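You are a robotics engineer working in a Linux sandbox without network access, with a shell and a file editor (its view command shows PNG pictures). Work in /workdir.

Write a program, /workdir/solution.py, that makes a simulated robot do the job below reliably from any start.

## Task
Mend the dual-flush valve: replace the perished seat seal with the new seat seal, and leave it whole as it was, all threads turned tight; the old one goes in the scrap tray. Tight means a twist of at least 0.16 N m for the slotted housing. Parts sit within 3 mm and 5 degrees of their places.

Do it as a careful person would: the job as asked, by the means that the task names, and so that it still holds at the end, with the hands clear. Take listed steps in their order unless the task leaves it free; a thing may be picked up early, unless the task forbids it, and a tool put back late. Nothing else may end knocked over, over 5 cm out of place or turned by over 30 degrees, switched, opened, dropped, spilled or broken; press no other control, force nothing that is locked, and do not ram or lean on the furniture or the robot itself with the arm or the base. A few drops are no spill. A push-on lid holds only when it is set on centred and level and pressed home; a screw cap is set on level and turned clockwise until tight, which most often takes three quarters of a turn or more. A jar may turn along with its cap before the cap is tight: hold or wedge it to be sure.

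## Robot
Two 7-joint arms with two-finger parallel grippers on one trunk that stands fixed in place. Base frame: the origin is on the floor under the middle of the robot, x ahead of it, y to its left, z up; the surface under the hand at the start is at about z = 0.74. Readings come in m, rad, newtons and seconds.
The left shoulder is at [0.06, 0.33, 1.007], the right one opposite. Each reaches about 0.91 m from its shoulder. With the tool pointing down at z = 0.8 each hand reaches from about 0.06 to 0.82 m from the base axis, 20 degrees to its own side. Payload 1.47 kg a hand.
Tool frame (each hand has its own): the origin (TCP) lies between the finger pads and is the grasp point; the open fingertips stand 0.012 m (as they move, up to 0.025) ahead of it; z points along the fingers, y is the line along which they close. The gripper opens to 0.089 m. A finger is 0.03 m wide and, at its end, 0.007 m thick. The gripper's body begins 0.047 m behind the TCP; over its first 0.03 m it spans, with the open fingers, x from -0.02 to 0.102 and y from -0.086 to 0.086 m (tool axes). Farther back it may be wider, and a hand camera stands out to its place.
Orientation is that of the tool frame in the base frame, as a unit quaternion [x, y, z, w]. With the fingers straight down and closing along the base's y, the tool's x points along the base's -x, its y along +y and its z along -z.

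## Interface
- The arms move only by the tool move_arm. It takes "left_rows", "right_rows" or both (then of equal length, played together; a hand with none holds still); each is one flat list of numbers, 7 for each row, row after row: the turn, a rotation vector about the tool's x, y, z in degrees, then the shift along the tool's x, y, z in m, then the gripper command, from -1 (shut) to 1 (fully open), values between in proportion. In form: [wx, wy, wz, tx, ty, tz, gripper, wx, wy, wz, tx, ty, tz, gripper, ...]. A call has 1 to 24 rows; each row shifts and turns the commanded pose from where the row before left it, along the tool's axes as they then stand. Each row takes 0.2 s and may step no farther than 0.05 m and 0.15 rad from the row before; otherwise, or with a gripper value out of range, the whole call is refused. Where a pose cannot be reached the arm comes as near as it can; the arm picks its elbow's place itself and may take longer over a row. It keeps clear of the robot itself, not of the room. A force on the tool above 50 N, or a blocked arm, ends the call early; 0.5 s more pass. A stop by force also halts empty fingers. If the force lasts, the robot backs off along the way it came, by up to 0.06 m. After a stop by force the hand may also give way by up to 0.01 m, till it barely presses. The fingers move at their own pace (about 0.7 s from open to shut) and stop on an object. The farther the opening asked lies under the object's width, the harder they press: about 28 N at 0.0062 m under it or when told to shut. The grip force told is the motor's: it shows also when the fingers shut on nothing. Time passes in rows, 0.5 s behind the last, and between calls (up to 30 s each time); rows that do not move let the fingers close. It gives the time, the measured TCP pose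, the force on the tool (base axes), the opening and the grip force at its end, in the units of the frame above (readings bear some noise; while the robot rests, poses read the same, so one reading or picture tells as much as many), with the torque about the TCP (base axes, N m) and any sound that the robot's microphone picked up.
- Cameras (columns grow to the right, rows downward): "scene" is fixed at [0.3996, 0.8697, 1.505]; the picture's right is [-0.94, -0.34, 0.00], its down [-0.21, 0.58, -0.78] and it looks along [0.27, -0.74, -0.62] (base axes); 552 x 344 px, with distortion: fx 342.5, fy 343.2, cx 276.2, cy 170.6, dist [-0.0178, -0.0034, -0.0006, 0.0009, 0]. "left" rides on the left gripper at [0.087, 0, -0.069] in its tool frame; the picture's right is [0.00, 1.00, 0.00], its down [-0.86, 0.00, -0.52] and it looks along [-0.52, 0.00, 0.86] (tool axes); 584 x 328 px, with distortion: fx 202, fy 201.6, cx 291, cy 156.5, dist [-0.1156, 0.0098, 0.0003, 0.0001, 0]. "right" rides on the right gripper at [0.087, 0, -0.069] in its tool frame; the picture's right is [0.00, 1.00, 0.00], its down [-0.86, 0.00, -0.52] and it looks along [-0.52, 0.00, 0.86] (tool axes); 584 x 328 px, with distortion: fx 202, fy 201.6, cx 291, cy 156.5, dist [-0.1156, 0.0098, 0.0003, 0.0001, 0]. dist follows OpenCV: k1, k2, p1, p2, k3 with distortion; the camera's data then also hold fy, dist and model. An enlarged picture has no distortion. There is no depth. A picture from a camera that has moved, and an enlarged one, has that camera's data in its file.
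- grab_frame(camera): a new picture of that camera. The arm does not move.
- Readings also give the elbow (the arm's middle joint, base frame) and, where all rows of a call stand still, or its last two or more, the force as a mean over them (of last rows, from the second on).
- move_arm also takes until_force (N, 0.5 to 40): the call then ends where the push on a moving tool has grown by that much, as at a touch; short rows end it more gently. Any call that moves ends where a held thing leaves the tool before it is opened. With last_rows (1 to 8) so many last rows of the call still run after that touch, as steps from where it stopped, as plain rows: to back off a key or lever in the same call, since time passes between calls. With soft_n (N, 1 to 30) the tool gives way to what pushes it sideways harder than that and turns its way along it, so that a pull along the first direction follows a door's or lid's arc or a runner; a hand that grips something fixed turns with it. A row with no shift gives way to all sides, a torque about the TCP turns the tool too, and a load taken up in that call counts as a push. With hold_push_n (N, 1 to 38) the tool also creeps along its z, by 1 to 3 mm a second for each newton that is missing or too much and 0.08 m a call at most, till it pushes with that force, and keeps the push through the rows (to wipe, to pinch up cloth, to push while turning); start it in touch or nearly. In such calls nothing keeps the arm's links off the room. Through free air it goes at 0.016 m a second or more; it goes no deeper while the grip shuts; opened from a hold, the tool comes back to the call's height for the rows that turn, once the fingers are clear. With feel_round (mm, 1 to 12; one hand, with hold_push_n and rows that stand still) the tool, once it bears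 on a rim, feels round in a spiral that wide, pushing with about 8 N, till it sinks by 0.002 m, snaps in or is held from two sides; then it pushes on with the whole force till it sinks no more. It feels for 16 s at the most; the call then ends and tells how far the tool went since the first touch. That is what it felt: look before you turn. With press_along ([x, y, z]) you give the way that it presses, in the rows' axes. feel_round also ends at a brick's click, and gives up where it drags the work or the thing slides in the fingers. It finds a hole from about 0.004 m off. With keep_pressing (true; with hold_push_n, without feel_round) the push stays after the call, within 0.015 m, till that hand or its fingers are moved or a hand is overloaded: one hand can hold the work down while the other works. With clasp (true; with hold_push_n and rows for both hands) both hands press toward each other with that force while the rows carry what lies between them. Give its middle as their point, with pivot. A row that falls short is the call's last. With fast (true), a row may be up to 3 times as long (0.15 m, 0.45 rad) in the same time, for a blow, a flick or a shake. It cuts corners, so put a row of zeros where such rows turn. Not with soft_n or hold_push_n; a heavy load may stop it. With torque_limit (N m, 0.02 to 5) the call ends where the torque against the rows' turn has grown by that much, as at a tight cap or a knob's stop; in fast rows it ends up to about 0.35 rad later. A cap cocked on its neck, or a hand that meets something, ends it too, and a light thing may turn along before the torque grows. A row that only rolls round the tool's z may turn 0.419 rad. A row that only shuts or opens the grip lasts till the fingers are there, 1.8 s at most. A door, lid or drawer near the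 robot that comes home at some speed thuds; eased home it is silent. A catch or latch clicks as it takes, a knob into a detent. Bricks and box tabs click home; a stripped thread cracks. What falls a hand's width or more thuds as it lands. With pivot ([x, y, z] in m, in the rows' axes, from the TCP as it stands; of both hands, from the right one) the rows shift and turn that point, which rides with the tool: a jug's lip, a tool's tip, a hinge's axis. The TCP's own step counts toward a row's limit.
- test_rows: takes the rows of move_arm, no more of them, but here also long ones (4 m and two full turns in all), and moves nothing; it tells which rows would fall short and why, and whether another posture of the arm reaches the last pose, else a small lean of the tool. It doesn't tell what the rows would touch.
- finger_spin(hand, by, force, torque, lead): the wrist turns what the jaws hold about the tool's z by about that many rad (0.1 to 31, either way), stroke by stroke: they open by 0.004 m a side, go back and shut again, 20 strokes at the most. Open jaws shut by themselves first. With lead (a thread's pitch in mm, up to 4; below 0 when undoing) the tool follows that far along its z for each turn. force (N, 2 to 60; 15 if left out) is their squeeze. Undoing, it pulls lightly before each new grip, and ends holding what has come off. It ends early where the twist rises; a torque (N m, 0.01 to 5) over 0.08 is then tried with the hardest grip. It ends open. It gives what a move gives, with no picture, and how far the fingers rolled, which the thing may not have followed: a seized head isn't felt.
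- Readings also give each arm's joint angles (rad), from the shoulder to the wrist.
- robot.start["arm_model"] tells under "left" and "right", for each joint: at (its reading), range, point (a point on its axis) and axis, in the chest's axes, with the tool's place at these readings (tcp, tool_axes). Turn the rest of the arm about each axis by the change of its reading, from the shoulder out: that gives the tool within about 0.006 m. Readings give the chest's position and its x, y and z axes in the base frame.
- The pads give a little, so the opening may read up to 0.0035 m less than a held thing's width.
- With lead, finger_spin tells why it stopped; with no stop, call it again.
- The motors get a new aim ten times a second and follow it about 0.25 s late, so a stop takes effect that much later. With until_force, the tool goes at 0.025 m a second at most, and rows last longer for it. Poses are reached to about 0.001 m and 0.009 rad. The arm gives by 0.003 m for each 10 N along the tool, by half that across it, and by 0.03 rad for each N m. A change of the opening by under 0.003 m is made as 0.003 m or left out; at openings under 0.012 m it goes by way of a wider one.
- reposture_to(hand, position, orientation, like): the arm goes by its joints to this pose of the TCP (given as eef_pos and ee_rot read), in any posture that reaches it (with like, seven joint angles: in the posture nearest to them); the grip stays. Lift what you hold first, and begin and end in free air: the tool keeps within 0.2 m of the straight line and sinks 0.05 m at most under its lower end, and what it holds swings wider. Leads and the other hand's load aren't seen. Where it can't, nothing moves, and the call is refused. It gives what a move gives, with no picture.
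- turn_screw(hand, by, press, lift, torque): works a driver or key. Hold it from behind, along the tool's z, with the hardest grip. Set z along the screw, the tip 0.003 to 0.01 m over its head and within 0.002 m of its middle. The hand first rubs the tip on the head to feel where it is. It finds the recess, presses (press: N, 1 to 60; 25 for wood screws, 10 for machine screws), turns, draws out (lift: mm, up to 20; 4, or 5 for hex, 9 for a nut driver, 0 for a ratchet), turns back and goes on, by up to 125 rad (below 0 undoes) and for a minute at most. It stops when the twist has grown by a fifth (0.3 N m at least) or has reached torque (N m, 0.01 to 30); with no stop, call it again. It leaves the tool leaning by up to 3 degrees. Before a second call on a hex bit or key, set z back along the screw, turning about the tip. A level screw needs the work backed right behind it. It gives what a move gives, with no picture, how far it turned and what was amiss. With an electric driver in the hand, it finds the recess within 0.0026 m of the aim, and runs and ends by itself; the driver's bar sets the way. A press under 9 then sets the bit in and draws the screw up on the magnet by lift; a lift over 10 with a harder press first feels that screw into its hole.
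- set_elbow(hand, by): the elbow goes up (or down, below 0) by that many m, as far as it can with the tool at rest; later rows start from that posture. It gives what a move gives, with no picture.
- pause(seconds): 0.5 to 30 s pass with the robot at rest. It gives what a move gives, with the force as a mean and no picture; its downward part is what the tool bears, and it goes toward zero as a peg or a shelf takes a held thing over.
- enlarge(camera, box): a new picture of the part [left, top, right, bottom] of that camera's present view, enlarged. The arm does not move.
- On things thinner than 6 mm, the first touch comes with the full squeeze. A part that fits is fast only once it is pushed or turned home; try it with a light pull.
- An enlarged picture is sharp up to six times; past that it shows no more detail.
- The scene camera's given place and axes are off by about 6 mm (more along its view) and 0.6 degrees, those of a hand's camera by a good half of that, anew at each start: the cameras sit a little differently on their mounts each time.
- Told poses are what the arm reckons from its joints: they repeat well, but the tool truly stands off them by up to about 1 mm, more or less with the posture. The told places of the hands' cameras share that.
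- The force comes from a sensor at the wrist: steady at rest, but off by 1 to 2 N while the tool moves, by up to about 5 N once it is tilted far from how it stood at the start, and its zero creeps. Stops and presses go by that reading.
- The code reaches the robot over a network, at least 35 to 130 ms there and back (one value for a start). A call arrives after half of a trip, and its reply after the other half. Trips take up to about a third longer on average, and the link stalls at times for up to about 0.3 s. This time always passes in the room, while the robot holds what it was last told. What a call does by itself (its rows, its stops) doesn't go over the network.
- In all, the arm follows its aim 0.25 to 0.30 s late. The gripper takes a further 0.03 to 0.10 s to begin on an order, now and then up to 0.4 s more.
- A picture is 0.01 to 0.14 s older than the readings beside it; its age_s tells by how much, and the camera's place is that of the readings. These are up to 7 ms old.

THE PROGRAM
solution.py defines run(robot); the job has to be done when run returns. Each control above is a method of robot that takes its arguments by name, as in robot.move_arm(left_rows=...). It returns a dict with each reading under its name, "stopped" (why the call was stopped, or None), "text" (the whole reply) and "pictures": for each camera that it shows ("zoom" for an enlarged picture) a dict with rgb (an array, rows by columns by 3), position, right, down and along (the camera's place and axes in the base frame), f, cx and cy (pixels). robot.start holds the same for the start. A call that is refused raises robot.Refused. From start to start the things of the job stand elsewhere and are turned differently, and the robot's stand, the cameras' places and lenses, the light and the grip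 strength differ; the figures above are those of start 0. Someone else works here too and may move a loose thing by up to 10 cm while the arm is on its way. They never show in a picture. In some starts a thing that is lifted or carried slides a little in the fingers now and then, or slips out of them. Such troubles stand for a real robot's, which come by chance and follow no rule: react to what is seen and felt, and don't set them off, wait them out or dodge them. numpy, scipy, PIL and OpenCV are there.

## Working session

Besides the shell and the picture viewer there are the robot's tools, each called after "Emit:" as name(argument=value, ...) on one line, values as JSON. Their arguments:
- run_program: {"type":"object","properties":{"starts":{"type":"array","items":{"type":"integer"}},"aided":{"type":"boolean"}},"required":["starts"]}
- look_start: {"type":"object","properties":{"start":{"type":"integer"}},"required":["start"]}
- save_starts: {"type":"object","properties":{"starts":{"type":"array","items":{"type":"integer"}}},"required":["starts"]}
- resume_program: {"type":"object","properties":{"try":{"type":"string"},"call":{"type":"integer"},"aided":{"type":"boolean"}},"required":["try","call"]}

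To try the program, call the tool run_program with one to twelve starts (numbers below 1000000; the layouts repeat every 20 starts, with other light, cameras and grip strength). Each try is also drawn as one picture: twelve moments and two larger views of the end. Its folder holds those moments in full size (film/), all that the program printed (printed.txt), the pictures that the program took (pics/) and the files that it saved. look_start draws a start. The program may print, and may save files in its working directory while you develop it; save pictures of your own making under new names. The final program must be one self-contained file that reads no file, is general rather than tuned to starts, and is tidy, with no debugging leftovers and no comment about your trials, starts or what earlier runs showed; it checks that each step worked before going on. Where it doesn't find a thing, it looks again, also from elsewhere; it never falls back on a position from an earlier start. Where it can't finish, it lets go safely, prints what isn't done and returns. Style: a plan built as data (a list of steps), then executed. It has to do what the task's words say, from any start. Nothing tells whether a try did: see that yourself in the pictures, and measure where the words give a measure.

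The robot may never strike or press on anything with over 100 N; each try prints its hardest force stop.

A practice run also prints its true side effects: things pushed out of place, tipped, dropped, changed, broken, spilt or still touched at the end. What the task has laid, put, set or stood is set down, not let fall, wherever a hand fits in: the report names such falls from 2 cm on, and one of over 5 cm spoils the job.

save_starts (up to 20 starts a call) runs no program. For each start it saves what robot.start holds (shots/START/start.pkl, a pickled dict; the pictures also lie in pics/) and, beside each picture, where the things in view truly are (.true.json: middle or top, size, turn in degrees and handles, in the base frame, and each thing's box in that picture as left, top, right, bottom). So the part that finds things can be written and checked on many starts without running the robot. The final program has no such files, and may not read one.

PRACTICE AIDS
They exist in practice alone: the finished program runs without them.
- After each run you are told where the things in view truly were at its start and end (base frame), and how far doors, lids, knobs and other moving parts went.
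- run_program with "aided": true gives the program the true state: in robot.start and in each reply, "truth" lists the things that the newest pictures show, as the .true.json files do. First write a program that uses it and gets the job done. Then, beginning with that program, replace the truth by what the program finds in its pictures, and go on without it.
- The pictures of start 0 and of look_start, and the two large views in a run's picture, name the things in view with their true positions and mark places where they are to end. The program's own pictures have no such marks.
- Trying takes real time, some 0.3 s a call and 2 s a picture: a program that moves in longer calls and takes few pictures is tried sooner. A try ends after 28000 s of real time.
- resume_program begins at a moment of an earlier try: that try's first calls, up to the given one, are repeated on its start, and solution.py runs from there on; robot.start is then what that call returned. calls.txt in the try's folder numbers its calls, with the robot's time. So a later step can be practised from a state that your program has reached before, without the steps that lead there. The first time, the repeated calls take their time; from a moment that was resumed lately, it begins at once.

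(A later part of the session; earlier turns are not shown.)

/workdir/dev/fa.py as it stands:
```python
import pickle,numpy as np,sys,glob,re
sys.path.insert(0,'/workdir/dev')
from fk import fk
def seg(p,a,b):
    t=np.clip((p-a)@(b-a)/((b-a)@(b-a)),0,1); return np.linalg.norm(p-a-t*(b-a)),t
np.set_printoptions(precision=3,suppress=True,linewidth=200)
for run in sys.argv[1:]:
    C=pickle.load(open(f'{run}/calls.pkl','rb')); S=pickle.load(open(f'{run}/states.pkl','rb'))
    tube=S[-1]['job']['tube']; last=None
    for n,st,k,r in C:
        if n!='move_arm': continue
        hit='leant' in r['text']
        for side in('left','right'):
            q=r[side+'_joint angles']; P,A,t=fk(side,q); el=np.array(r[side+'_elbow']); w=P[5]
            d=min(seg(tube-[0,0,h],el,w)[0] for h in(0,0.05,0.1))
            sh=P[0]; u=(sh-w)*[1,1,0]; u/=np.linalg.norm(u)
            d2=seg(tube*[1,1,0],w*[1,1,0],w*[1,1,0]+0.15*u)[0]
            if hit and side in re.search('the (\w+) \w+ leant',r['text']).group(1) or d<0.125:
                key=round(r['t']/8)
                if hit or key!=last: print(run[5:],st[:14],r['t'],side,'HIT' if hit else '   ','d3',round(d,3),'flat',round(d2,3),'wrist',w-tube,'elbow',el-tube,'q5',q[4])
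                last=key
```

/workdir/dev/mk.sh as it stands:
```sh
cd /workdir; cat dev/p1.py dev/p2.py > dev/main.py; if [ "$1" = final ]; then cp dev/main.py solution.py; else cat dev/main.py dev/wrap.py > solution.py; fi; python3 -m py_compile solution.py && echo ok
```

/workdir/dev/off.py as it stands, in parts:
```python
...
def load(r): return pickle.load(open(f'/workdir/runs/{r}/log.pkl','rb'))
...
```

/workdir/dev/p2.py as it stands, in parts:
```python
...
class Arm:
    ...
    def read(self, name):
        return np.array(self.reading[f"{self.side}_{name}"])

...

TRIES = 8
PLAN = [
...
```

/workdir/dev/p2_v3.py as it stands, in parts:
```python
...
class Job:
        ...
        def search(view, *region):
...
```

Emit:
run_program(starts=[201,202,203,204,206,209,210,211], aided=true)

```text
start 201: the program ran to its end; ended at 625 s after 474 calls; force stops 0; side effects: none; picture: runs/069_start201/film.png
truly, at the start (base frame, m): new seat seal middle [0.684, 0.12, 0.76], turned -103.0 degrees; stop collar middle [0.66, -0.19, 0.934], turned -90.0 degrees; slotted housing middle [0.66, -0.19, 0.865], turned -90.0 degrees; top cap middle [0.66, -0.19, 0.974], turned -90.0 degrees; scrap top [0.666, -0.514, 0.744], turned -127.0 degrees
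truly, at the end (base frame, m): new seat seal middle [0.671, 0.113, 0.759], turned 30.0 degrees; lift disc middle [0.66, -0.19, 0.837], turned -90.0 degrees; stop collar middle [0.66, -0.19, 0.934], turned -90.0 degrees; slotted housing middle [0.66, -0.19, 0.865], turned -90.0 degrees; top cap middle [0.66, -0.19, 0.974], turned -90.0 degrees; perished seat seal middle [0.66, -0.19, 0.825], turned -90.0 degrees; scrap top [0.666, -0.514, 0.744], turned -127.0 degrees
Trouble while trying to get: the fingers missed the new seat seal
Trouble while trying to get: something is in the hand's way
Trouble while trying to get: the fingers missed the new seat seal
Trouble while trying to get: the hand can't get at the place of the new seat seal
The valve is mended.

start 202: the program ran to its end; ended at 807 s after 612 calls; force stops 0; side effects: none; picture: runs/069_start202/film.png
truly, at the start (base frame, m): new seat seal middle [0.599, 0.245, 0.76], turned -64.0 degrees; stop collar middle [0.61, -0.04, 0.934], turned -90.0 degrees; slotted housing middle [0.61, -0.04, 0.865], turned -90.0 degrees; top cap middle [0.61, -0.04, 0.974], turned -90.0 degrees; perished seat seal middle [0.61, -0.04, 0.825], turned -90.0 degrees; scrap top [0.649, -0.351, 0.744], turned -115.0 degrees
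truly, at the end (base frame, m): new seat seal middle [0.599, 0.254, 0.76], turned -51.0 degrees; lift disc middle [0.61, -0.04, 0.837], turned -90.0 degrees; stop collar middle [0.61, -0.04, 0.934], turned -90.0 degrees; slotted housing middle [0.61, -0.04, 0.865], turned -90.0 degrees; top cap middle [0.61, -0.04, 0.974], turned -90.0 degrees; perished seat seal middle [0.61, -0.04, 0.825], turned -90.0 degrees; scrap top [0.649, -0.351, 0.744], turned -115.0 degrees
Trouble while trying to get: something is in the hand's way
Trouble while trying to get: the new seat seal has left the fingers
Trouble while trying to get: the new seat seal has left the fingers
Trouble while trying to get: the hand can't get at the place of the new seat seal
Trouble while trying to get: the fingers missed the new seat seal
Trouble while trying to get: stopped in row 1 (right hand): the held thing left the tool; the commanded pose is now the measured one
Trouble while trying to get: something is in the hand's way
The valve is mended.

start 203: the program ran to its end; ended at 547 s after 391 calls; force stops 0; side effects: none; picture: runs/069_start203/film.png
truly, at the start (base frame, m): new seat seal middle [0.608, 0.276, 0.76], turned -63.0 degrees; stop collar middle [0.61, -0.04, 0.934], turned -90.0 degrees; slotted housing middle [0.61, -0.04, 0.865], turned -90.0 degrees; top cap middle [0.61, -0.04, 0.974], turned -90.0 degrees; perished seat seal middle [0.61, -0.04, 0.825], turned -90.0 degrees; scrap top [0.659, -0.313, 0.744], turned -70.0 degrees
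truly, at the end (base frame, m): new seat seal middle [0.604, 0.265, 0.76], turned 17.0 degrees; stop collar middle [0.61, -0.04, 0.934], turned -90.0 degrees; slotted housing middle [0.61, -0.04, 0.865], turned -90.0 degrees; top cap middle [0.61, -0.04, 0.974], turned -90.0 degrees; perished seat seal middle [0.61, -0.04, 0.825], turned -90.0 degrees; scrap top [0.659, -0.313, 0.744], turned -70.0 degrees
The valve is mended.

start 204: the program ran to its end; ended at 991 s after 781 calls; force stops 0; side effects: none; picture: runs/069_start204/film.png
truly, at the start (base frame, m): new seat seal middle [0.676, 0.093, 0.76], turned -84.0 degrees; stop collar middle [0.66, -0.19, 0.934], turned -90.0 degrees; slotted housing middle [0.66, -0.19, 0.865], turned -90.0 degrees; top cap middle [0.66, -0.19, 0.974], turned -90.0 degrees; perished seat seal middle [0.66, -0.19, 0.825], turned -90.0 degrees; scrap top [0.68, -0.416, 0.744], turned -89.0 degrees
truly, at the end (base frame, m): new seat seal middle [0.668, 0.095, 0.759], turned 83.0 degrees; lift disc middle [0.66, -0.19, 0.837], turned -90.0 degrees; stop collar middle [0.66, -0.19, 0.934], turned -90.0 degrees; slotted housing middle [0.66, -0.19, 0.865], turned -90.0 degrees; top cap middle [0.66, -0.19, 0.974], turned -90.0 degrees; perished seat seal middle [0.66, -0.19, 0.825], turned -90.0 degrees; scrap top [0.68, -0.416, 0.744], turned -89.0 degrees
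Trouble while trying to get: the fingers missed the new seat seal
Trouble while trying to get: the fingers missed the new seat seal
Trouble while trying to get: stopped in row 1 (right hand): the held thing left the tool; the commanded pose is now the measured one
Trouble while trying to get: the hand can't get at the place of the new seat seal
Trouble while trying to get: something is in the hand's way
Trouble while trying to get: the fingers missed the new seat seal
Trouble while trying to get: the fingers missed the new seat seal
The valve is mended.

start 206: the program ran to its end; ended at 515 s after 416 calls; force stops 0; side effects: none; picture: runs/069_start206/film.png
truly, at the start (base frame, m): new seat seal middle [0.654, -0.029, 0.76], turned -91.0 degrees; stop collar middle [0.61, -0.34, 0.934], turned -90.0 degrees; slotted housing middle [0.61, -0.34, 0.865], turned -90.0 degrees; top cap middle [0.61, -0.34, 0.974], turned -90.0 degrees; perished seat seal middle [0.61, -0.34, 0.825], turned -90.0 degrees; scrap top [0.592, -0.584, 0.744], turned -75.0 degrees
truly, at the end (base frame, m): new seat seal middle [0.649, -0.032, 0.76], turned -151.0 degrees; stop collar middle [0.61, -0.34, 0.934], turned -90.0 degrees; slotted housing middle [0.61, -0.34, 0.865], turned -90.0 degrees; top cap middle [0.61, -0.34, 0.974], turned -90.0 degrees; perished seat seal middle [0.61, -0.34, 0.825], turned -90.0 degrees; scrap top [0.592, -0.584, 0.744], turned -75.0 degrees
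Trouble while trying to get: the hand can't get at the place of the new seat seal
The valve is mended.

start 209: the program ran to its end; ended at 719 s after 548 calls; force stops 0; side effects: none; picture: runs/069_start209/film.png
truly, at the start (base frame, m): new seat seal middle [0.634, 0.261, 0.76], turned -99.0 degrees; stop collar middle [0.61, -0.04, 0.934], turned -90.0 degrees; slotted housing middle [0.61, -0.04, 0.865], turned -90.0 degrees; top cap middle [0.61, -0.04, 0.974], turned -90.0 degrees; scrap top [0.617, -0.266, 0.744], turned -74.0 degrees
truly, at the end (base frame, m): new seat seal middle [0.639, 0.241, 0.759], turned 57.0 degrees; stop collar middle [0.61, -0.04, 0.934], turned -90.0 degrees; slotted housing middle [0.61, -0.04, 0.865], turned -90.0 degrees; top cap middle [0.61, -0.04, 0.974], turned -90.0 degrees; perished seat seal middle [0.61, -0.04, 0.825], turned -90.0 degrees; scrap top [0.617, -0.266, 0.744], turned -74.0 degrees
Trouble while trying to get: the new seat seal isn't where it seemed to be
Trouble while trying to get: the new seat seal isn't where it seemed to be
Trouble while trying to get: something is in the hand's way
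Trouble while trying to get: the fingers missed the new seat seal
Trouble while trying to get: the fingers missed the new seat seal
Trouble while trying to get: the fingers missed the new seat seal
The valve is mended.

start 210: the program ran to its end; ended at 643 s after 481 calls; force stops 0; side effects: none; picture: runs/069_start210/film.png
truly, at the start (base frame, m): new seat seal middle [0.651, 0.123, 0.76], turned -93.0 degrees; stop collar middle [0.66, -0.19, 0.934], turned -90.0 degrees; slotted housing middle [0.66, -0.19, 0.865], turned -90.0 degrees; top cap middle [0.66, -0.19, 0.974], turned -90.0 degrees; scrap top [0.672, -0.462, 0.744], turned -83.0 degrees
truly, at the end (base frame, m): new seat seal middle [0.657, 0.12, 0.76], turned 71.0 degrees; stop collar middle [0.66, -0.19, 0.934], turned -90.0 degrees; slotted housing middle [0.66, -0.19, 0.865], turned -90.0 degrees; top cap middle [0.66, -0.19, 0.974], turned -90.0 degrees; perished seat seal middle [0.66, -0.19, 0.825], turned -90.0 degrees; scrap top [0.672, -0.462, 0.744], turned -83.0 degrees
Trouble while trying to get: the new seat seal isn't where it seemed to be
Trouble while trying to get: something is in the hand's way
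Trouble while trying to get: the fingers missed the new seat seal
Trouble while trying to get: something is in the hand's way
Trouble while trying to get: something is in the hand's way
The valve is mended.

start 211: the program ran to its end; ended at 662 s after 521 calls; force stops 0; side effects: none; picture: runs/069_start211/film.png
truly, at the start (base frame, m): new seat seal middle [0.625, 0.311, 0.76], turned -71.0 degrees; stop collar middle [0.61, 0.06, 0.934], turned -90.0 degrees; slotted housing middle [0.61, 0.06, 0.865], turned -90.0 degrees; top cap middle [0.61, 0.06, 0.974], turned -90.0 degrees; scrap top [0.628, -0.193, 0.744], turned -88.0 degrees
truly, at the end (base frame, m): new seat seal middle [0.632, 0.3, 0.76], turned -31.0 degrees; stop collar middle [0.61, 0.06, 0.934], turned -90.0 degrees; slotted housing middle [0.61, 0.06, 0.865], turned -90.0 degrees; top cap middle [0.61, 0.06, 0.974], turned -90.0 degrees; scrap top [0.628, -0.193, 0.744], turned -88.0 degrees
Trouble while trying to get: the hand can't get at the place of the new seat seal
Trouble while trying to get: something is in the hand's way
Trouble while trying to get: something is in the hand's way
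Trouble while trying to get: something is in the hand's way
Trouble while trying to get: something is in the hand's way
Trouble while trying to get: the new seat seal isn't where it seemed to be
Trouble while trying to get: the fingers missed the new seat seal
The valve is mended.
```

```bash
cd /workdir; python3 dev/fa.py runs/069_* 2>/dev/null| head; grep -c "leant" runs/069_*/dev.txt; for d in runs/069_*; do echo "$d" $(grep RESULT $d/dev.txt | awk '{printf "%s%s ", ($3=="True"?"":"FAIL"), $5}') " boards:" $(grep DROPPED $d/dev.txt | sed -n '1p;$p' | grep -o "board.*"); done; grep -h -B8 "something is in the hand's way" runs/069_start211/dev.txt | cut -c1-150 | head -60
```

```text
069_start210 loop 341.3 right     d3 0.121 flat 0.12 wrist [-0.053  0.107  0.017] elbow [-0.345 -0.042  0.144] q5 0.901
runs/069_start201/dev.txt:0
runs/069_start202/dev.txt:0
runs/069_start203/dev.txt:0
runs/069_start204/dev.txt:0
runs/069_start206/dev.txt:0
runs/069_start209/dev.txt:0
runs/069_start210/dev.txt:0
runs/069_start211/dev.txt:0
runs/069_start201 1 1 1 1 1 1 4 2  boards: board ([0.674, 0.122, 0.75], -103.0) board ([0.681, 0.113, 0.75], -105.0)
runs/069_start202 2 1 1 3 1 7 1 1  boards: board ([0.59, 0.24, 0.75], -64.0) board ([0.594, 0.236, 0.75], -61.0)
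runs/069_start203 1 1 1 1 1 1 1 1  boards: board ([0.6, 0.271, 0.75], -63.0) board ([0.6, 0.274, 0.75], -62.0)
runs/069_start204 1 1 6 5 1 2 1 1  boards: board ([0.667, 0.091, 0.75], -84.0) board ([0.679, 0.094, 0.75], -92.0)
runs/069_start206 1 1 2 1 1 1 1 1  boards: board ([0.644, -0.029, 0.75], -90.0) board ([0.652, -0.023, 0.75], -91.0)
runs/069_start209 1 1 1 2 2 4 2 1  boards: board ([0.624, 0.263, 0.75], -99.0) board ([0.654, 0.252, 0.75], -101.0)
runs/069_start210 1 2 5 1 1 1 1 1  boards: board ([0.641, 0.123, 0.75], -93.0) board ([0.642, 0.134, 0.75], -91.0)
runs/069_start211 1 1 4 2 3 3 2 2  boards: board ([0.615, 0.308, 0.75], -71.0) board ([0.631, 0.31, 0.75], -69.0)
  spot new seat  t=316.9 q=0.92 tilt=0.0 err=[-1.9, 0.1, -0.7] T=25 yaw=-49.0
  exam new seat  t=316.9 q=0.93 tilt=22.0 err=[-0.7, 0.5, -1.3] T=25 yaw=-49.0 ax=113
  choose left pick at [0.04 0.24] d 0.59 lean 15 swing 26 room 95.6 of 149.1 cost 0.0 spent 1
  UNHOOK t 334.8
  spot new seat  t=338.0 q=0.99 tilt=0.0 err=[-4.0, 2.4, 4.3] T=0 yaw=-46.0
  exam new seat  t=338.0 q=0.78 tilt=0.0 err=[-6.0, 2.8, 7.3] T=0 yaw=-46.0
  choose left pick at [-0.01  0.29] d 0.54 lean 42 swing 16 room 115.7 of 189.9 cost 0.0 spent 1
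  near new seat  t=347.3 q=0.98 tilt=0.0 err=[1.4, 0.2, 0.4] T=0 yaw=-46.0
Trouble while trying to get: something is in the hand's way
  spot new seat  t=358.7 q=1.00 tilt=0.0 err=[-7.0, 0.8, 9.3] T=0 yaw=-46.0
  exam new seat  t=358.7 q=0.79 tilt=0.0 err=[-5.6, 1.8, 7.4] T=0 yaw=-46.0
  choose left pick at [-0.01  0.29] d 0.54 lean 42 swing 36 room 87.6 of 189.2 cost 0.0 spent 2
  near new seat  t=367.4 q=0.92 tilt=0.0 err=[2.2, -0.3, -0.2] T=0 yaw=-46.0
Trouble while trying to get: something is in the hand's way
--
  spot new seat  t=404.6 q=0.96 tilt=0.0 err=[-0.8, 0.5, -0.7] T=26 yaw=-11.0
  exam new seat  t=404.6 q=0.87 tilt=22.4 err=[0.4, 0.4, -3.1] T=26 yaw=-11.0 ax=141
  choose left pick at [0.05 0.25] d 0.6 lean 15 swing 53 room 70.6 of 168.2 cost 0.0 spent 1
  UNHOOK t 423.1
  spot new seat  t=426.8 q=1.00 tilt=0.0 err=[-8.7, 2.0, 9.3] T=0 yaw=-38.0
  exam new seat  t=426.8 q=0.79 tilt=0.0 err=[-7.2, 2.1, 7.5] T=0 yaw=-38.0
  choose left pick at [-0.01  0.29] d 0.54 lean 42 swing 16 room 117.8 of 192.0 cost 0.0 spent 1
  near new seat  t=435.5 q=0.98 tilt=0.0 err=[1.1, 0.2, 0.4] T=0 yaw=-38.0
Trouble while trying to get: something is in the hand's way
  spot new seat  t=446.8 q=1.00 tilt=0.0 err=[-6.6, -0.1, 9.3] T=0 yaw=-38.0
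  exam new seat  t=446.8 q=0.79 tilt=0.0 err=[-5.9, 1.4, 7.4] T=0 yaw=-38.0
  choose left pick at [-0.01  0.29] d 0.54 lean 42 swing 36 room 89.9 of 191.7 cost 0.0 spent 2
  near new seat  t=455.5 q=0.96 tilt=0.0 err=[1.6, 0.1, 0.7] T=0 yaw=-38.0
Trouble while trying to get: something is in the hand's way
```

```bash
cd /workdir; sed -i 's/^TRIES = 8/TRIES = 12/' dev/p2.py; cp dev/p1.py dev/p1_v12.py; cp dev/p2.py dev/p2_v12.py; sh dev/mk.sh; cat > dev/sm.py <<'E'
import sys,glob,re
for d in sorted(glob.glob('/workdir/runs/'+sys.argv[1]+'_*')):
    try: L=open(d+'/dev.txt').read().split('\n')
    except Exception: continue
    ev=[l.strip()[:150] for l in L if l.startswith(('Trouble','Not done')) or re.search('LOSS|leant|thud|UNHOOK|COAX|Error|crack',l)]
    print(d.split('_')[-1],*ev,sep='\n    ') if ev else None
E
```

```text
ok
```

Emit:
run_program(starts=[300,301,302,303,304,305,306,307,308,309,310,311], aided=true)

```text
start 300: the program ran to its end; ended at 704 s after 455 calls; force stops 0; side effects: none; picture: runs/070_start300/film.png
truly, at the start (base frame, m): new seat seal middle [0.623, 0.455, 0.76], turned -83.0 degrees; stop collar middle [0.61, 0.16, 0.934], turned -90.0 degrees; slotted housing middle [0.61, 0.16, 0.865], turned -90.0 degrees; top cap middle [0.61, 0.16, 0.974], turned -90.0 degrees; scrap top [0.612, -0.101, 0.744], turned -57.0 degrees
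truly, at the end (base frame, m): new seat seal middle [0.609, 0.16, 0.825], turned -114.0 degrees; lift disc middle [0.61, 0.16, 0.837], turned -91.0 degrees; half-flush float middle [0.609, 0.16, 0.865], turned -89.0 degrees; ballast ring middle [0.611, 0.16, 0.891], turned -90.0 degrees; stop collar middle [0.61, 0.16, 0.934], turned -90.0 degrees; slotted housing middle [0.61, 0.16, 0.865], turned -71.0 degrees; top cap middle [0.61, 0.16, 0.974], turned -90.0 degrees; perished seat seal middle [0.608, -0.094, 0.748], turned -109.0 degrees; scrap top [0.612, -0.101, 0.744], turned -57.0 degrees
The valve is mended.

start 301: the program ran to its end; ended at 711 s after 476 calls; force stops 0; side effects: none; picture: runs/070_start301/film.png
truly, at the start (base frame, m): new seat seal middle [0.684, 0.12, 0.76], turned -103.0 degrees; stop collar middle [0.66, -0.19, 0.934], turned -90.0 degrees; slotted housing middle [0.66, -0.19, 0.865], turned -90.0 degrees; top cap middle [0.66, -0.19, 0.974], turned -90.0 degrees; scrap top [0.666, -0.514, 0.744], turned -127.0 degrees
truly, at the end (base frame, m): new seat seal middle [0.66, -0.19, 0.825], turned -133.0 degrees; stop collar middle [0.661, -0.189, 0.934], turned -90.0 degrees; slotted housing middle [0.66, -0.19, 0.865], turned -64.0 degrees; top cap middle [0.66, -0.19, 0.974], turned -81.0 degrees; perished seat seal middle [0.658, -0.507, 0.748], turned -113.0 degrees; scrap top [0.666, -0.514, 0.744], turned -127.0 degrees
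The valve is mended.

start 302: the program ran to its end; ended at 700 s after 475 calls; force stops 0; side effects: none; picture: runs/070_start302/film.png
truly, at the start (base frame, m): new seat seal middle [0.599, 0.245, 0.76], turned -64.0 degrees; stop collar middle [0.61, -0.04, 0.934], turned -90.0 degrees; slotted housing middle [0.61, -0.04, 0.865], turned -90.0 degrees; top cap middle [0.61, -0.04, 0.974], turned -90.0 degrees; scrap top [0.649, -0.351, 0.744], turned -115.0 degrees
truly, at the end (base frame, m): new seat seal middle [0.609, -0.039, 0.825], turned -94.0 degrees; stop collar middle [0.61, -0.04, 0.934], turned -91.0 degrees; slotted housing middle [0.61, -0.04, 0.865], turned -67.0 degrees; top cap middle [0.61, -0.04, 0.974], turned -90.0 degrees; perished seat seal middle [0.639, -0.351, 0.748], turned -130.0 degrees; scrap top [0.649, -0.35, 0.744], turned -115.0 degrees
Trouble while trying to fit the float: the half-flush float isn't where it seemed to be
The valve is mended.

start 303: the program ran to its end; ended at 680 s after 451 calls; force stops 0; side effects: none; picture: runs/070_start303/film.png
truly, at the start (base frame, m): new seat seal middle [0.608, 0.276, 0.76], turned -63.0 degrees; stop collar middle [0.61, -0.04, 0.934], turned -90.0 degrees; slotted housing middle [0.61, -0.04, 0.865], turned -90.0 degrees; top cap middle [0.61, -0.04, 0.974], turned -90.0 degrees; scrap top [0.659, -0.313, 0.744], turned -70.0 degrees
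truly, at the end (base frame, m): new seat seal middle [0.61, -0.039, 0.825], turned -92.0 degrees; stop collar middle [0.61, -0.04, 0.934], turned -90.0 degrees; slotted housing middle [0.61, -0.04, 0.865], turned -66.0 degrees; top cap middle [0.61, -0.04, 0.974], turned -90.0 degrees; perished seat seal middle [0.65, -0.317, 0.748], turned -116.0 degrees; scrap top [0.659, -0.313, 0.744], turned -70.0 degrees
The valve is mended.

start 304: the program ran to its end; ended at 667 s after 460 calls; force stops 0; side effects: none; picture: runs/070_start304/film.png
truly, at the start (base frame, m): new seat seal middle [0.676, 0.093, 0.76], turned -84.0 degrees; stop collar middle [0.66, -0.19, 0.934], turned -90.0 degrees; slotted housing middle [0.66, -0.19, 0.865], turned -90.0 degrees; top cap middle [0.66, -0.19, 0.974], turned -90.0 degrees; scrap top [0.68, -0.416, 0.744], turned -89.0 degrees
truly, at the end (base frame, m): new seat seal middle [0.66, -0.19, 0.825], turned -104.0 degrees; stop collar middle [0.661, -0.19, 0.934], turned -89.0 degrees; slotted housing middle [0.66, -0.19, 0.865], turned -70.0 degrees; top cap middle [0.66, -0.19, 0.974], turned -89.0 degrees; perished seat seal middle [0.674, -0.417, 0.748], turned -109.0 degrees; scrap top [0.681, -0.416, 0.744], turned -89.0 degrees
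The valve is mended.

start 305: the program ran to its end; ended at 668 s after 449 calls; force stops 0; side effects: none; picture: runs/070_start305/film.png
truly, at the start (base frame, m): new seat seal middle [0.623, 0.428, 0.76], turned -80.0 degrees; stop collar middle [0.61, 0.16, 0.934], turned -90.0 degrees; slotted housing middle [0.61, 0.16, 0.865], turned -90.0 degrees; top cap middle [0.61, 0.16, 0.974], turned -90.0 degrees; scrap top [0.593, -0.108, 0.744], turned -75.0 degrees
truly, at the end (base frame, m): new seat seal middle [0.61, 0.16, 0.825], turned -105.0 degrees; lift disc middle [0.61, 0.16, 0.837], turned -90.0 degrees; half-flush float middle [0.61, 0.16, 0.865], turned -90.0 degrees; ballast ring middle [0.609, 0.16, 0.891], turned -89.0 degrees; stop collar middle [0.61, 0.161, 0.934], turned -90.0 degrees; slotted housing middle [0.61, 0.16, 0.865], turned -70.0 degrees; top cap middle [0.61, 0.16, 0.974], turned -90.0 degrees; perished seat seal middle [0.586, -0.101, 0.748], turned -118.0 degrees; scrap top [0.594, -0.108, 0.744], turned -75.0 degrees
The valve is mended.

start 306: the program ran to its end; ended at 737 s after 482 calls; force stops 0; side effects: none; picture: runs/070_start306/film.png
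truly, at the start (base frame, m): new seat seal middle [0.654, -0.03, 0.76], turned -91.0 degrees; stop collar middle [0.61, -0.34, 0.934], turned -90.0 degrees; slotted housing middle [0.61, -0.34, 0.865], turned -90.0 degrees; top cap middle [0.61, -0.34, 0.974], turned -90.0 degrees; scrap top [0.592, -0.584, 0.744], turned -75.0 degrees
truly, at the end (base frame, m): new seat seal middle [0.611, -0.34, 0.825], turned -119.0 degrees; stop collar middle [0.611, -0.339, 0.934], turned -91.0 degrees; slotted housing middle [0.61, -0.34, 0.865], turned 136.0 degrees; top cap middle [0.61, -0.34, 0.974], turned -90.0 degrees; perished seat seal middle [0.583, -0.58, 0.748], turned -110.0 degrees; scrap top [0.592, -0.584, 0.744], turned -75.0 degrees
Trouble while trying to fit the float: the half-flush float isn't where it seemed to be
The valve is mended.

start 307: the program ran to its end; ended at 788 s after 548 calls; force stops 0; side effects: none; picture: runs/070_start307/film.png
truly, at the start (base frame, m): new seat seal middle [0.641, 0.372, 0.76], turned -82.0 degrees; stop collar middle [0.61, 0.06, 0.934], turned -90.0 degrees; slotted housing middle [0.61, 0.06, 0.865], turned -90.0 degrees; top cap middle [0.61, 0.06, 0.974], turned -90.0 degrees; perished seat seal middle [0.61, 0.06, 0.825], turned -90.0 degrees; scrap top [0.657, -0.233, 0.744], turned -59.0 degrees
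truly, at the end (base frame, m): new seat seal middle [0.61, 0.06, 0.825], turned -112.0 degrees; lift disc middle [0.61, 0.06, 0.837], turned -90.0 degrees; stop collar middle [0.61, 0.06, 0.934], turned -90.0 degrees; slotted housing middle [0.61, 0.06, 0.865], turned -73.0 degrees; top cap middle [0.61, 0.06, 0.974], turned 165.0 degrees; perished seat seal middle [0.647, -0.239, 0.748], turned -116.0 degrees; scrap top [0.658, -0.233, 0.744], turned -59.0 degrees
Trouble while trying to press on the top cap: stopped in row 5 (left hand): the held thing left the tool; the commanded pose is now the measured one
The valve is mended.

start 308: the program ran to its end; ended at 699 s after 475 calls; force stops 0; side effects: none; picture: runs/070_start308/film.png
truly, at the start (base frame, m): new seat seal middle [0.659, 0.198, 0.76], turned -94.0 degrees; stop collar middle [0.66, -0.09, 0.934], turned -90.0 degrees; slotted housing middle [0.66, -0.09, 0.865], turned -90.0 degrees; top cap middle [0.66, -0.09, 0.974], turned -90.0 degrees; scrap top [0.647, -0.344, 0.744], turned -64.0 degrees
truly, at the end (base frame, m): new seat seal middle [0.66, -0.09, 0.825], turned -118.0 degrees; stop collar middle [0.66, -0.09, 0.934], turned -64.0 degrees; slotted housing middle [0.66, -0.09, 0.865], turned -69.0 degrees; top cap middle [0.66, -0.09, 0.974], turned -90.0 degrees; perished seat seal middle [0.643, -0.345, 0.748], turned -107.0 degrees; scrap top [0.647, -0.343, 0.744], turned -64.0 degrees
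Trouble while trying to fit the stop collar: the stop collar isn't where it seemed to be
The valve is mended.

start 309: the program ran to its end; ended at 661 s after 451 calls; force stops 0; side effects: none; picture: runs/070_start309/film.png
truly, at the start (base frame, m): new seat seal middle [0.634, 0.261, 0.76], turned -99.0 degrees; stop collar middle [0.61, -0.04, 0.934], turned -90.0 degrees; slotted housing middle [0.61, -0.04, 0.865], turned -90.0 degrees; top cap middle [0.61, -0.04, 0.974], turned -90.0 degrees; scrap top [0.617, -0.266, 0.744], turned -74.0 degrees
truly, at the end (base frame, m): new seat seal middle [0.61, -0.041, 0.825], turned -124.0 degrees; stop collar middle [0.61, -0.039, 0.934], turned -90.0 degrees; slotted housing middle [0.61, -0.04, 0.865], turned -69.0 degrees; top cap middle [0.61, -0.04, 0.974], turned -90.0 degrees; perished seat seal middle [0.61, -0.269, 0.748], turned -111.0 degrees; scrap top [0.617, -0.266, 0.744], turned -74.0 degrees
The valve is mended.

start 310: the program ran to its end; ended at 705 s after 478 calls; force stops 0; side effects: none; picture: runs/070_start310/film.png
truly, at the start (base frame, m): new seat seal middle [0.651, 0.123, 0.76], turned -93.0 degrees; stop collar middle [0.66, -0.19, 0.934], turned -90.0 degrees; slotted housing middle [0.66, -0.19, 0.865], turned -90.0 degrees; top cap middle [0.66, -0.19, 0.974], turned -90.0 degrees; scrap top [0.672, -0.462, 0.744], turned -83.0 degrees
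truly, at the end (base frame, m): new seat seal middle [0.659, -0.189, 0.825], turned -117.0 degrees; stop collar middle [0.66, -0.189, 0.934], turned -155.0 degrees; slotted housing middle [0.66, -0.19, 0.865], turned -66.0 degrees; top cap middle [0.66, -0.19, 0.974], turned -88.0 degrees; perished seat seal middle [0.664, -0.46, 0.748], turned -112.0 degrees; scrap top [0.673, -0.462, 0.744], turned -83.0 degrees
Trouble while trying to fit the stop collar: the stop collar isn't where it seemed to be
The valve is mended.

start 311: the program ran to its end; ended at 676 s after 460 calls; force stops 0; side effects: none; picture: runs/070_start311/film.png
truly, at the start (base frame, m): new seat seal middle [0.625, 0.311, 0.76], turned -71.0 degrees; stop collar middle [0.61, 0.06, 0.934], turned -90.0 degrees; slotted housing middle [0.61, 0.06, 0.865], turned -90.0 degrees; top cap middle [0.61, 0.06, 0.974], turned -90.0 degrees; scrap top [0.628, -0.193, 0.744], turned -88.0 degrees
truly, at the end (base frame, m): new seat seal middle [0.61, 0.06, 0.825], turned -93.0 degrees; lift disc middle [0.61, 0.059, 0.837], turned -89.0 degrees; stop collar middle [0.611, 0.06, 0.934], turned -90.0 degrees; slotted housing middle [0.61, 0.06, 0.865], turned -102.0 degrees; top cap middle [0.61, 0.06, 0.974], turned -89.0 degrees; perished seat seal middle [0.62, -0.194, 0.748], turned -107.0 degrees; scrap top [0.629, -0.193, 0.744], turned -88.0 degrees
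Trouble while trying to fit the housing: a pose was out of reach
The valve is mended.
```

```bash
cd /workdir; python3 dev/sm.py 070; for s in 300 306 311; do echo "== $s"; grep -E "slotted|unstraddle|housing|palm" runs/070_start$s/dev.txt | cut -c1-170; done
```

```text
start302
    Trouble while trying to fit the float: the half-flush float isn't where it seemed to be
start306
    Trouble while trying to fit the float: the half-flush float isn't where it seemed to be
start307
    Trouble while trying to press on the top cap: stopped in row 5 (left hand): the held thing left the tool; the commanded pose is now the measured one
    LOSS top cap t 643.5 hand at [-0.106  0.022  0.108] now (array([-0.186,  0.035,  0.011]), 180) True
start308
    Trouble while trying to fit the stop collar: the stop collar isn't where it seemed to be
start310
    Trouble while trying to fit the stop collar: the stop collar isn't where it seemed to be
start311
    Trouble while trying to fit the housing: a pose was out of reach
== 300
# unscrew the housing t=72.8 call=54
  palm -47.1 [0.77, 0.44, -0.56, 1.64, 0.25, 1.13, -3.02]
  unstraddle wound -244.6 T [-0.03  0.    0.  ] grips 0
# take off the housing t=129.0 call=86
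  hand slotted h t=144.3 q=0.83 tilt=0.3 err=[0.5, -0.1, 0.4] T=0 yaw=-77.0
  near slotted h t=158.9 q=0.95 tilt=0.0 err=[0.8, 0.6, 0.8] T=0 yaw=-25.0
# fit the housing t=500.1 call=322
  spot slotted h t=504.9 q=0.96 tilt=0.0 err=[2.2, 0.7, 0.2] T=0 yaw=-25.0
  exam slotted h t=504.9 q=0.91 tilt=0.0 err=[3.1, 0.0, -1.8] T=0 yaw=-25.0
  near slotted h t=514.9 q=0.89 tilt=0.0 err=[0.9, 0.2, 1.0] T=0 yaw=-25.0
  hand slotted h t=523.8 q=0.81 tilt=0.7 err=[0.5, 0.3, 1.1] T=0 yaw=-25.0
  hand slotted h t=530.2 q=0.80 tilt=0.2 err=[0.9, 0.3, 0.8] T=0 yaw=-78.0
# screw the housing tight t=555.6 call=354
  palm -46.7 [2.5, -0.89, -1.76, 1.58, -0.88, 1.41, -2.34]
  unstraddle wound -22.2 T [0.   0.05 0.28] grips 3
== 306
# unscrew the housing t=73.8 call=55
  palm -46.7 [2.11, -0.74, -1.81, 1.72, -0.75, 1.3, -2.38]
  unstraddle wound 0.1 T [0.03 0.01 0.01] grips 0
# take off the housing t=128.8 call=87
  hand slotted h t=143.9 q=0.75 tilt=1.1 err=[0.6, -0.9, 0.2] T=0 yaw=-75.0
  near slotted h t=159.9 q=0.94 tilt=0.0 err=[-1.3, -0.1, -0.2] T=0 yaw=-23.0
# fit the housing t=527.1 call=341
  spot slotted h t=534.5 q=1.00 tilt=0.0 err=[-0.9, -1.0, -0.1] T=0 yaw=-23.0
  exam slotted h t=534.5 q=0.86 tilt=0.0 err=[-0.3, -1.2, -1.7] T=0 yaw=-23.0
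  near slotted h t=544.5 q=0.94 tilt=0.0 err=[-0.8, -0.5, -0.2] T=0 yaw=-23.0
  hand slotted h t=553.1 q=0.81 tilt=0.9 err=[-0.8, -1.0, -0.2] T=0 yaw=-23.0
  hand slotted h t=559.5 q=0.73 tilt=1.4 err=[0.2, -0.5, 0.9] T=0 yaw=-74.0
# screw the housing tight t=584.5 call=377
  palm -46.5 [2.17, -0.59, -1.96, 1.74, -0.58, 1.21, -2.48]
  unstraddle wound 135.0 T [-0.02 -0.06  0.26] grips 4
== 311
# unscrew the housing t=65.3 call=54
  palm -47.2 [0.84, 0.57, -0.52, 1.43, 0.29, 1.21, -3.03]
  unstraddle wound -244.3 T [ 0.03  0.03 -0.01] grips 0
# take off the housing t=117.5 call=86
  hand slotted h t=131.8 q=0.63 tilt=0.3 err=[0.3, 0.1, 0.3] T=0 yaw=-75.0
  near slotted h t=145.5 q=0.89 tilt=0.0 err=[0.6, 0.2, 1.0] T=0 yaw=-113.0
# fit the housing t=469.8 call=317
  spot slotted h t=473.7 q=1.00 tilt=0.0 err=[0.5, 0.3, 0.7] T=0 yaw=-113.0
  exam slotted h t=473.7 q=0.92 tilt=0.0 err=[2.8, 0.7, -1.9] T=0 yaw=-113.0
  near slotted h t=483.3 q=0.92 tilt=0.0 err=[0.4, -0.0, 0.5] T=0 yaw=-113.0
Trouble while trying to fit the housing: a pose was out of reach
  spot slotted h t=495.9 q=1.00 tilt=0.0 err=[0.8, -0.3, 0.7] T=0 yaw=-113.0
  exam slotted h t=495.9 q=0.93 tilt=0.0 err=[3.3, 1.6, -1.9] T=0 yaw=-113.0
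  near slotted h t=508.8 q=0.83 tilt=0.0 err=[0.5, -0.2, 1.2] T=0 yaw=-113.0
  hand slotted h t=517.1 q=0.76 tilt=0.5 err=[0.7, 0.3, 1.0] T=0 yaw=-113.0
  hand slotted h t=522.8 q=0.76 tilt=0.8 err=[0.8, -0.1, 0.6] T=0 yaw=-95.0
# screw the housing tight t=546.7 call=366
  palm -47.4 [2.89, -0.8, -2.07, 1.4, -0.69, 1.35, -2.48]
  unstraddle wound -7.9 T [0.01 0.05 0.27] grips 3
```

```bash
cd /workdir; sed -n '/^# take off the housing/,/^# take off the ballast/p;/^# fit the housing/,/^# screw/p' runs/070_start311/dev.txt | cut -c1-330; cat runs/064_start211/printed.txt | head; python3 - <<'E'
import pickle,numpy as np
C=pickle.load(open('/workdir/runs/070_start311/calls.pkl','rb'))
for n,st,k,r in C:
    if st=='fit the housing' and 't' in r and r['t']<512 and n=='move_arm': print(r['t'],k,r['left_eef_pos'],r['left_joint angles'],r['left_elbow'])
E
python3 dev/fk.py | head -2
```

```text
# take off the housing t=117.5 call=86
  hand slotted h t=131.8 q=0.63 tilt=0.3 err=[0.3, 0.1, 0.3] T=0 yaw=-75.0
     slide [-0.2, -0.2, -0.5] gap 0.0575 gf 27.6
  lowway 4 bottom [0.267, 0.267, 0.05, 0.05]
  choose left lay at [-0.28 -0.3 ] d 0.63 lean 43 swing 16 room 110.3 of 268.9 cost 0.041 spent 1
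  near slotted h t=145.5 q=0.89 tilt=0.0 err=[0.6, 0.2, 1.0] T=0 yaw=-113.0
# take off the ballast ring t=145.5 call=104
# fit the housing t=469.8 call=317
  spot slotted h t=473.7 q=1.00 tilt=0.0 err=[0.5, 0.3, 0.7] T=0 yaw=-113.0
  exam slotted h t=473.7 q=0.92 tilt=0.0 err=[2.8, 0.7, -1.9] T=0 yaw=-113.0
  choose left pick at [-0.28 -0.3 ] d 0.63 lean 42 swing 16 room 109.9 of 162.8 cost 0.0 spent 1
  near slotted h t=483.3 q=0.92 tilt=0.0 err=[0.4, -0.0, 0.5] T=0 yaw=-113.0
   ! t=485.4 ['left hand out of reach, approached as far as the arm can: row 7 (row 7: joint 1 at its end (1 is at the shoulder); short by 0.003 m and 0.0 rad)']
Trouble while trying to fit the housing: a pose was out of reach
  mouth g=0.93 q=0.73 shift [-0.8, -0.1, -0.0] err [0.3, 0.4, 0.7]
  spot slotted h t=495.9 q=1.00 tilt=0.0 err=[0.8, -0.3, 0.7] T=0 yaw=-113.0
  exam slotted h t=495.9 q=0.93 tilt=0.0 err=[3.3, 1.6, -1.9] T=0 yaw=-113.0
  choose left pick at [-0.28 -0.3 ] d 0.63 lean 42 swing 36 room 115.1 of 162.2 cost 0.0 spent 2
  near slotted h t=508.8 q=0.83 tilt=0.0 err=[0.5, -0.2, 1.2] T=0 yaw=-113.0
  hand slotted h t=517.1 q=0.76 tilt=0.5 err=[0.7, 0.3, 1.0] T=0 yaw=-113.0
     slide [0.4, -0.1, -0.3] gap 0.0575 gf 27.2
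  lowway 4 bottom [0.05, 0.05, 0.267, 0.267]
  hand slotted h t=522.8 q=0.76 tilt=0.8 err=[0.8, -0.1, 0.6] T=0 yaw=-95.0
     slide [-0.6, -0.0, -0.2] gap 0.0575 gf 27.6
  entry stops 0 left True
  down 2.6 [-2.   0.1 -0.2] stops 0
# screw the housing tight t=546.7 call=366
Trouble while trying to fit the housing: a pose was out of reach
The valve is mended.
471.2 {} [0.543, 0.0721, 1.0468] [2.105, -0.843, -1.199, 2.183, -1.489, 1.105, -1.864] [0.207, 0.4828, 1.2161]
473.7 {} [0.2894, -0.1493, 1.0449] [2.896, -0.752, -1.328, 1.868, -0.92, 1.318, -2.36] [0.2571, 0.3269, 1.2301]
478.4 {} [0.3322, -0.2392, 1.0469] [3.033, -0.668, -1.566, 1.899, -1.375, 0.897, -1.993] [0.2461, 0.2968, 1.237]
480.3 {} [0.2946, -0.1987, 0.9098] [3.035, -0.66, -1.735, 2.197, -1.74, 0.731, -1.578] [0.251, 0.2982, 1.2331]
483.3 {'until_force': 8} [0.2953, -0.1984, 0.8522] [3.06, -1.019, -1.724, 2.222, -2.026, 0.981, -1.548] [0.317, 0.299, 1.154]
485.4 {'until_force': 6} [0.3158, -0.2176, 0.8528] [3.061, -1.492, -1.56, 2.169, -2.213, 1.321, -1.791] [0.355, 0.3011, 1.031]
489.0 {'until_force': 15} [0.3164, -0.2177, 0.8729] [3.058, -1.463, -1.52, 2.166, -2.166, 1.333, -1.805] [0.354, 0.3019, 1.0411]
490.4 {} [0.3158, -0.2171, 1.0463] [3.06, -1.183, -1.237, 2.002, -1.758, 1.395, -1.948] [0.3281, 0.3019, 1.1342]
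493.2 {} [0.5935, 0.0696, 1.0445] [2.649, -1.222, -1.194, 1.559, -1.429, 1.782, -2.182] [0.32, 0.4141, 1.1248]
495.9 {} [0.2919, -0.1533, 1.0469] [3.061, -1.101, -1.185, 1.815, -1.23, 1.623, -2.229] [0.3149, 0.302, 1.157]
503.4 {} [0.333, -0.2395, 1.046] [2.334, 0.401, -1.241, 1.887, -0.18, 0.55, -2.276] [0.006, 0.2019, 1.27]
505.9 {} [0.2822, -0.2151, 0.9104] [2.395, 0.536, -1.185, 2.182, -0.26, 0.248, -2.002] [-0.029, 0.1809, 1.2488]
508.8 {'until_force': 8} [0.2833, -0.2138, 0.8526] [2.281, 0.654, -1.061, 2.203, -0.243, 0.115, -1.939] [-0.0349, 0.1491, 1.2241]
511.7 {'until_force': 6} [0.3292, -0.2387, 0.8522] [2.046, 0.682, -0.92, 2.059, -0.246, 0.122, -2.007] [0.0008, 0.125, 1.2139]
left [[-3.05433, 3.05433], [-2.02458, 2.05949], [-3.05433, 3.05433], [-0.05236, 3.15905], [-3.05433, 3.05433], [-1.65806, 3.10669], [-3.05433, 3.05433]]
right [[-3.05433, 3.05433], [-2.02458, 2.05949], [-3.05433, 3.05433], [-0.05236, 3.15905], [-3.05433, 3.05433], [-1.65806, 3.10669], [-3.05433, 3.05433]]
```

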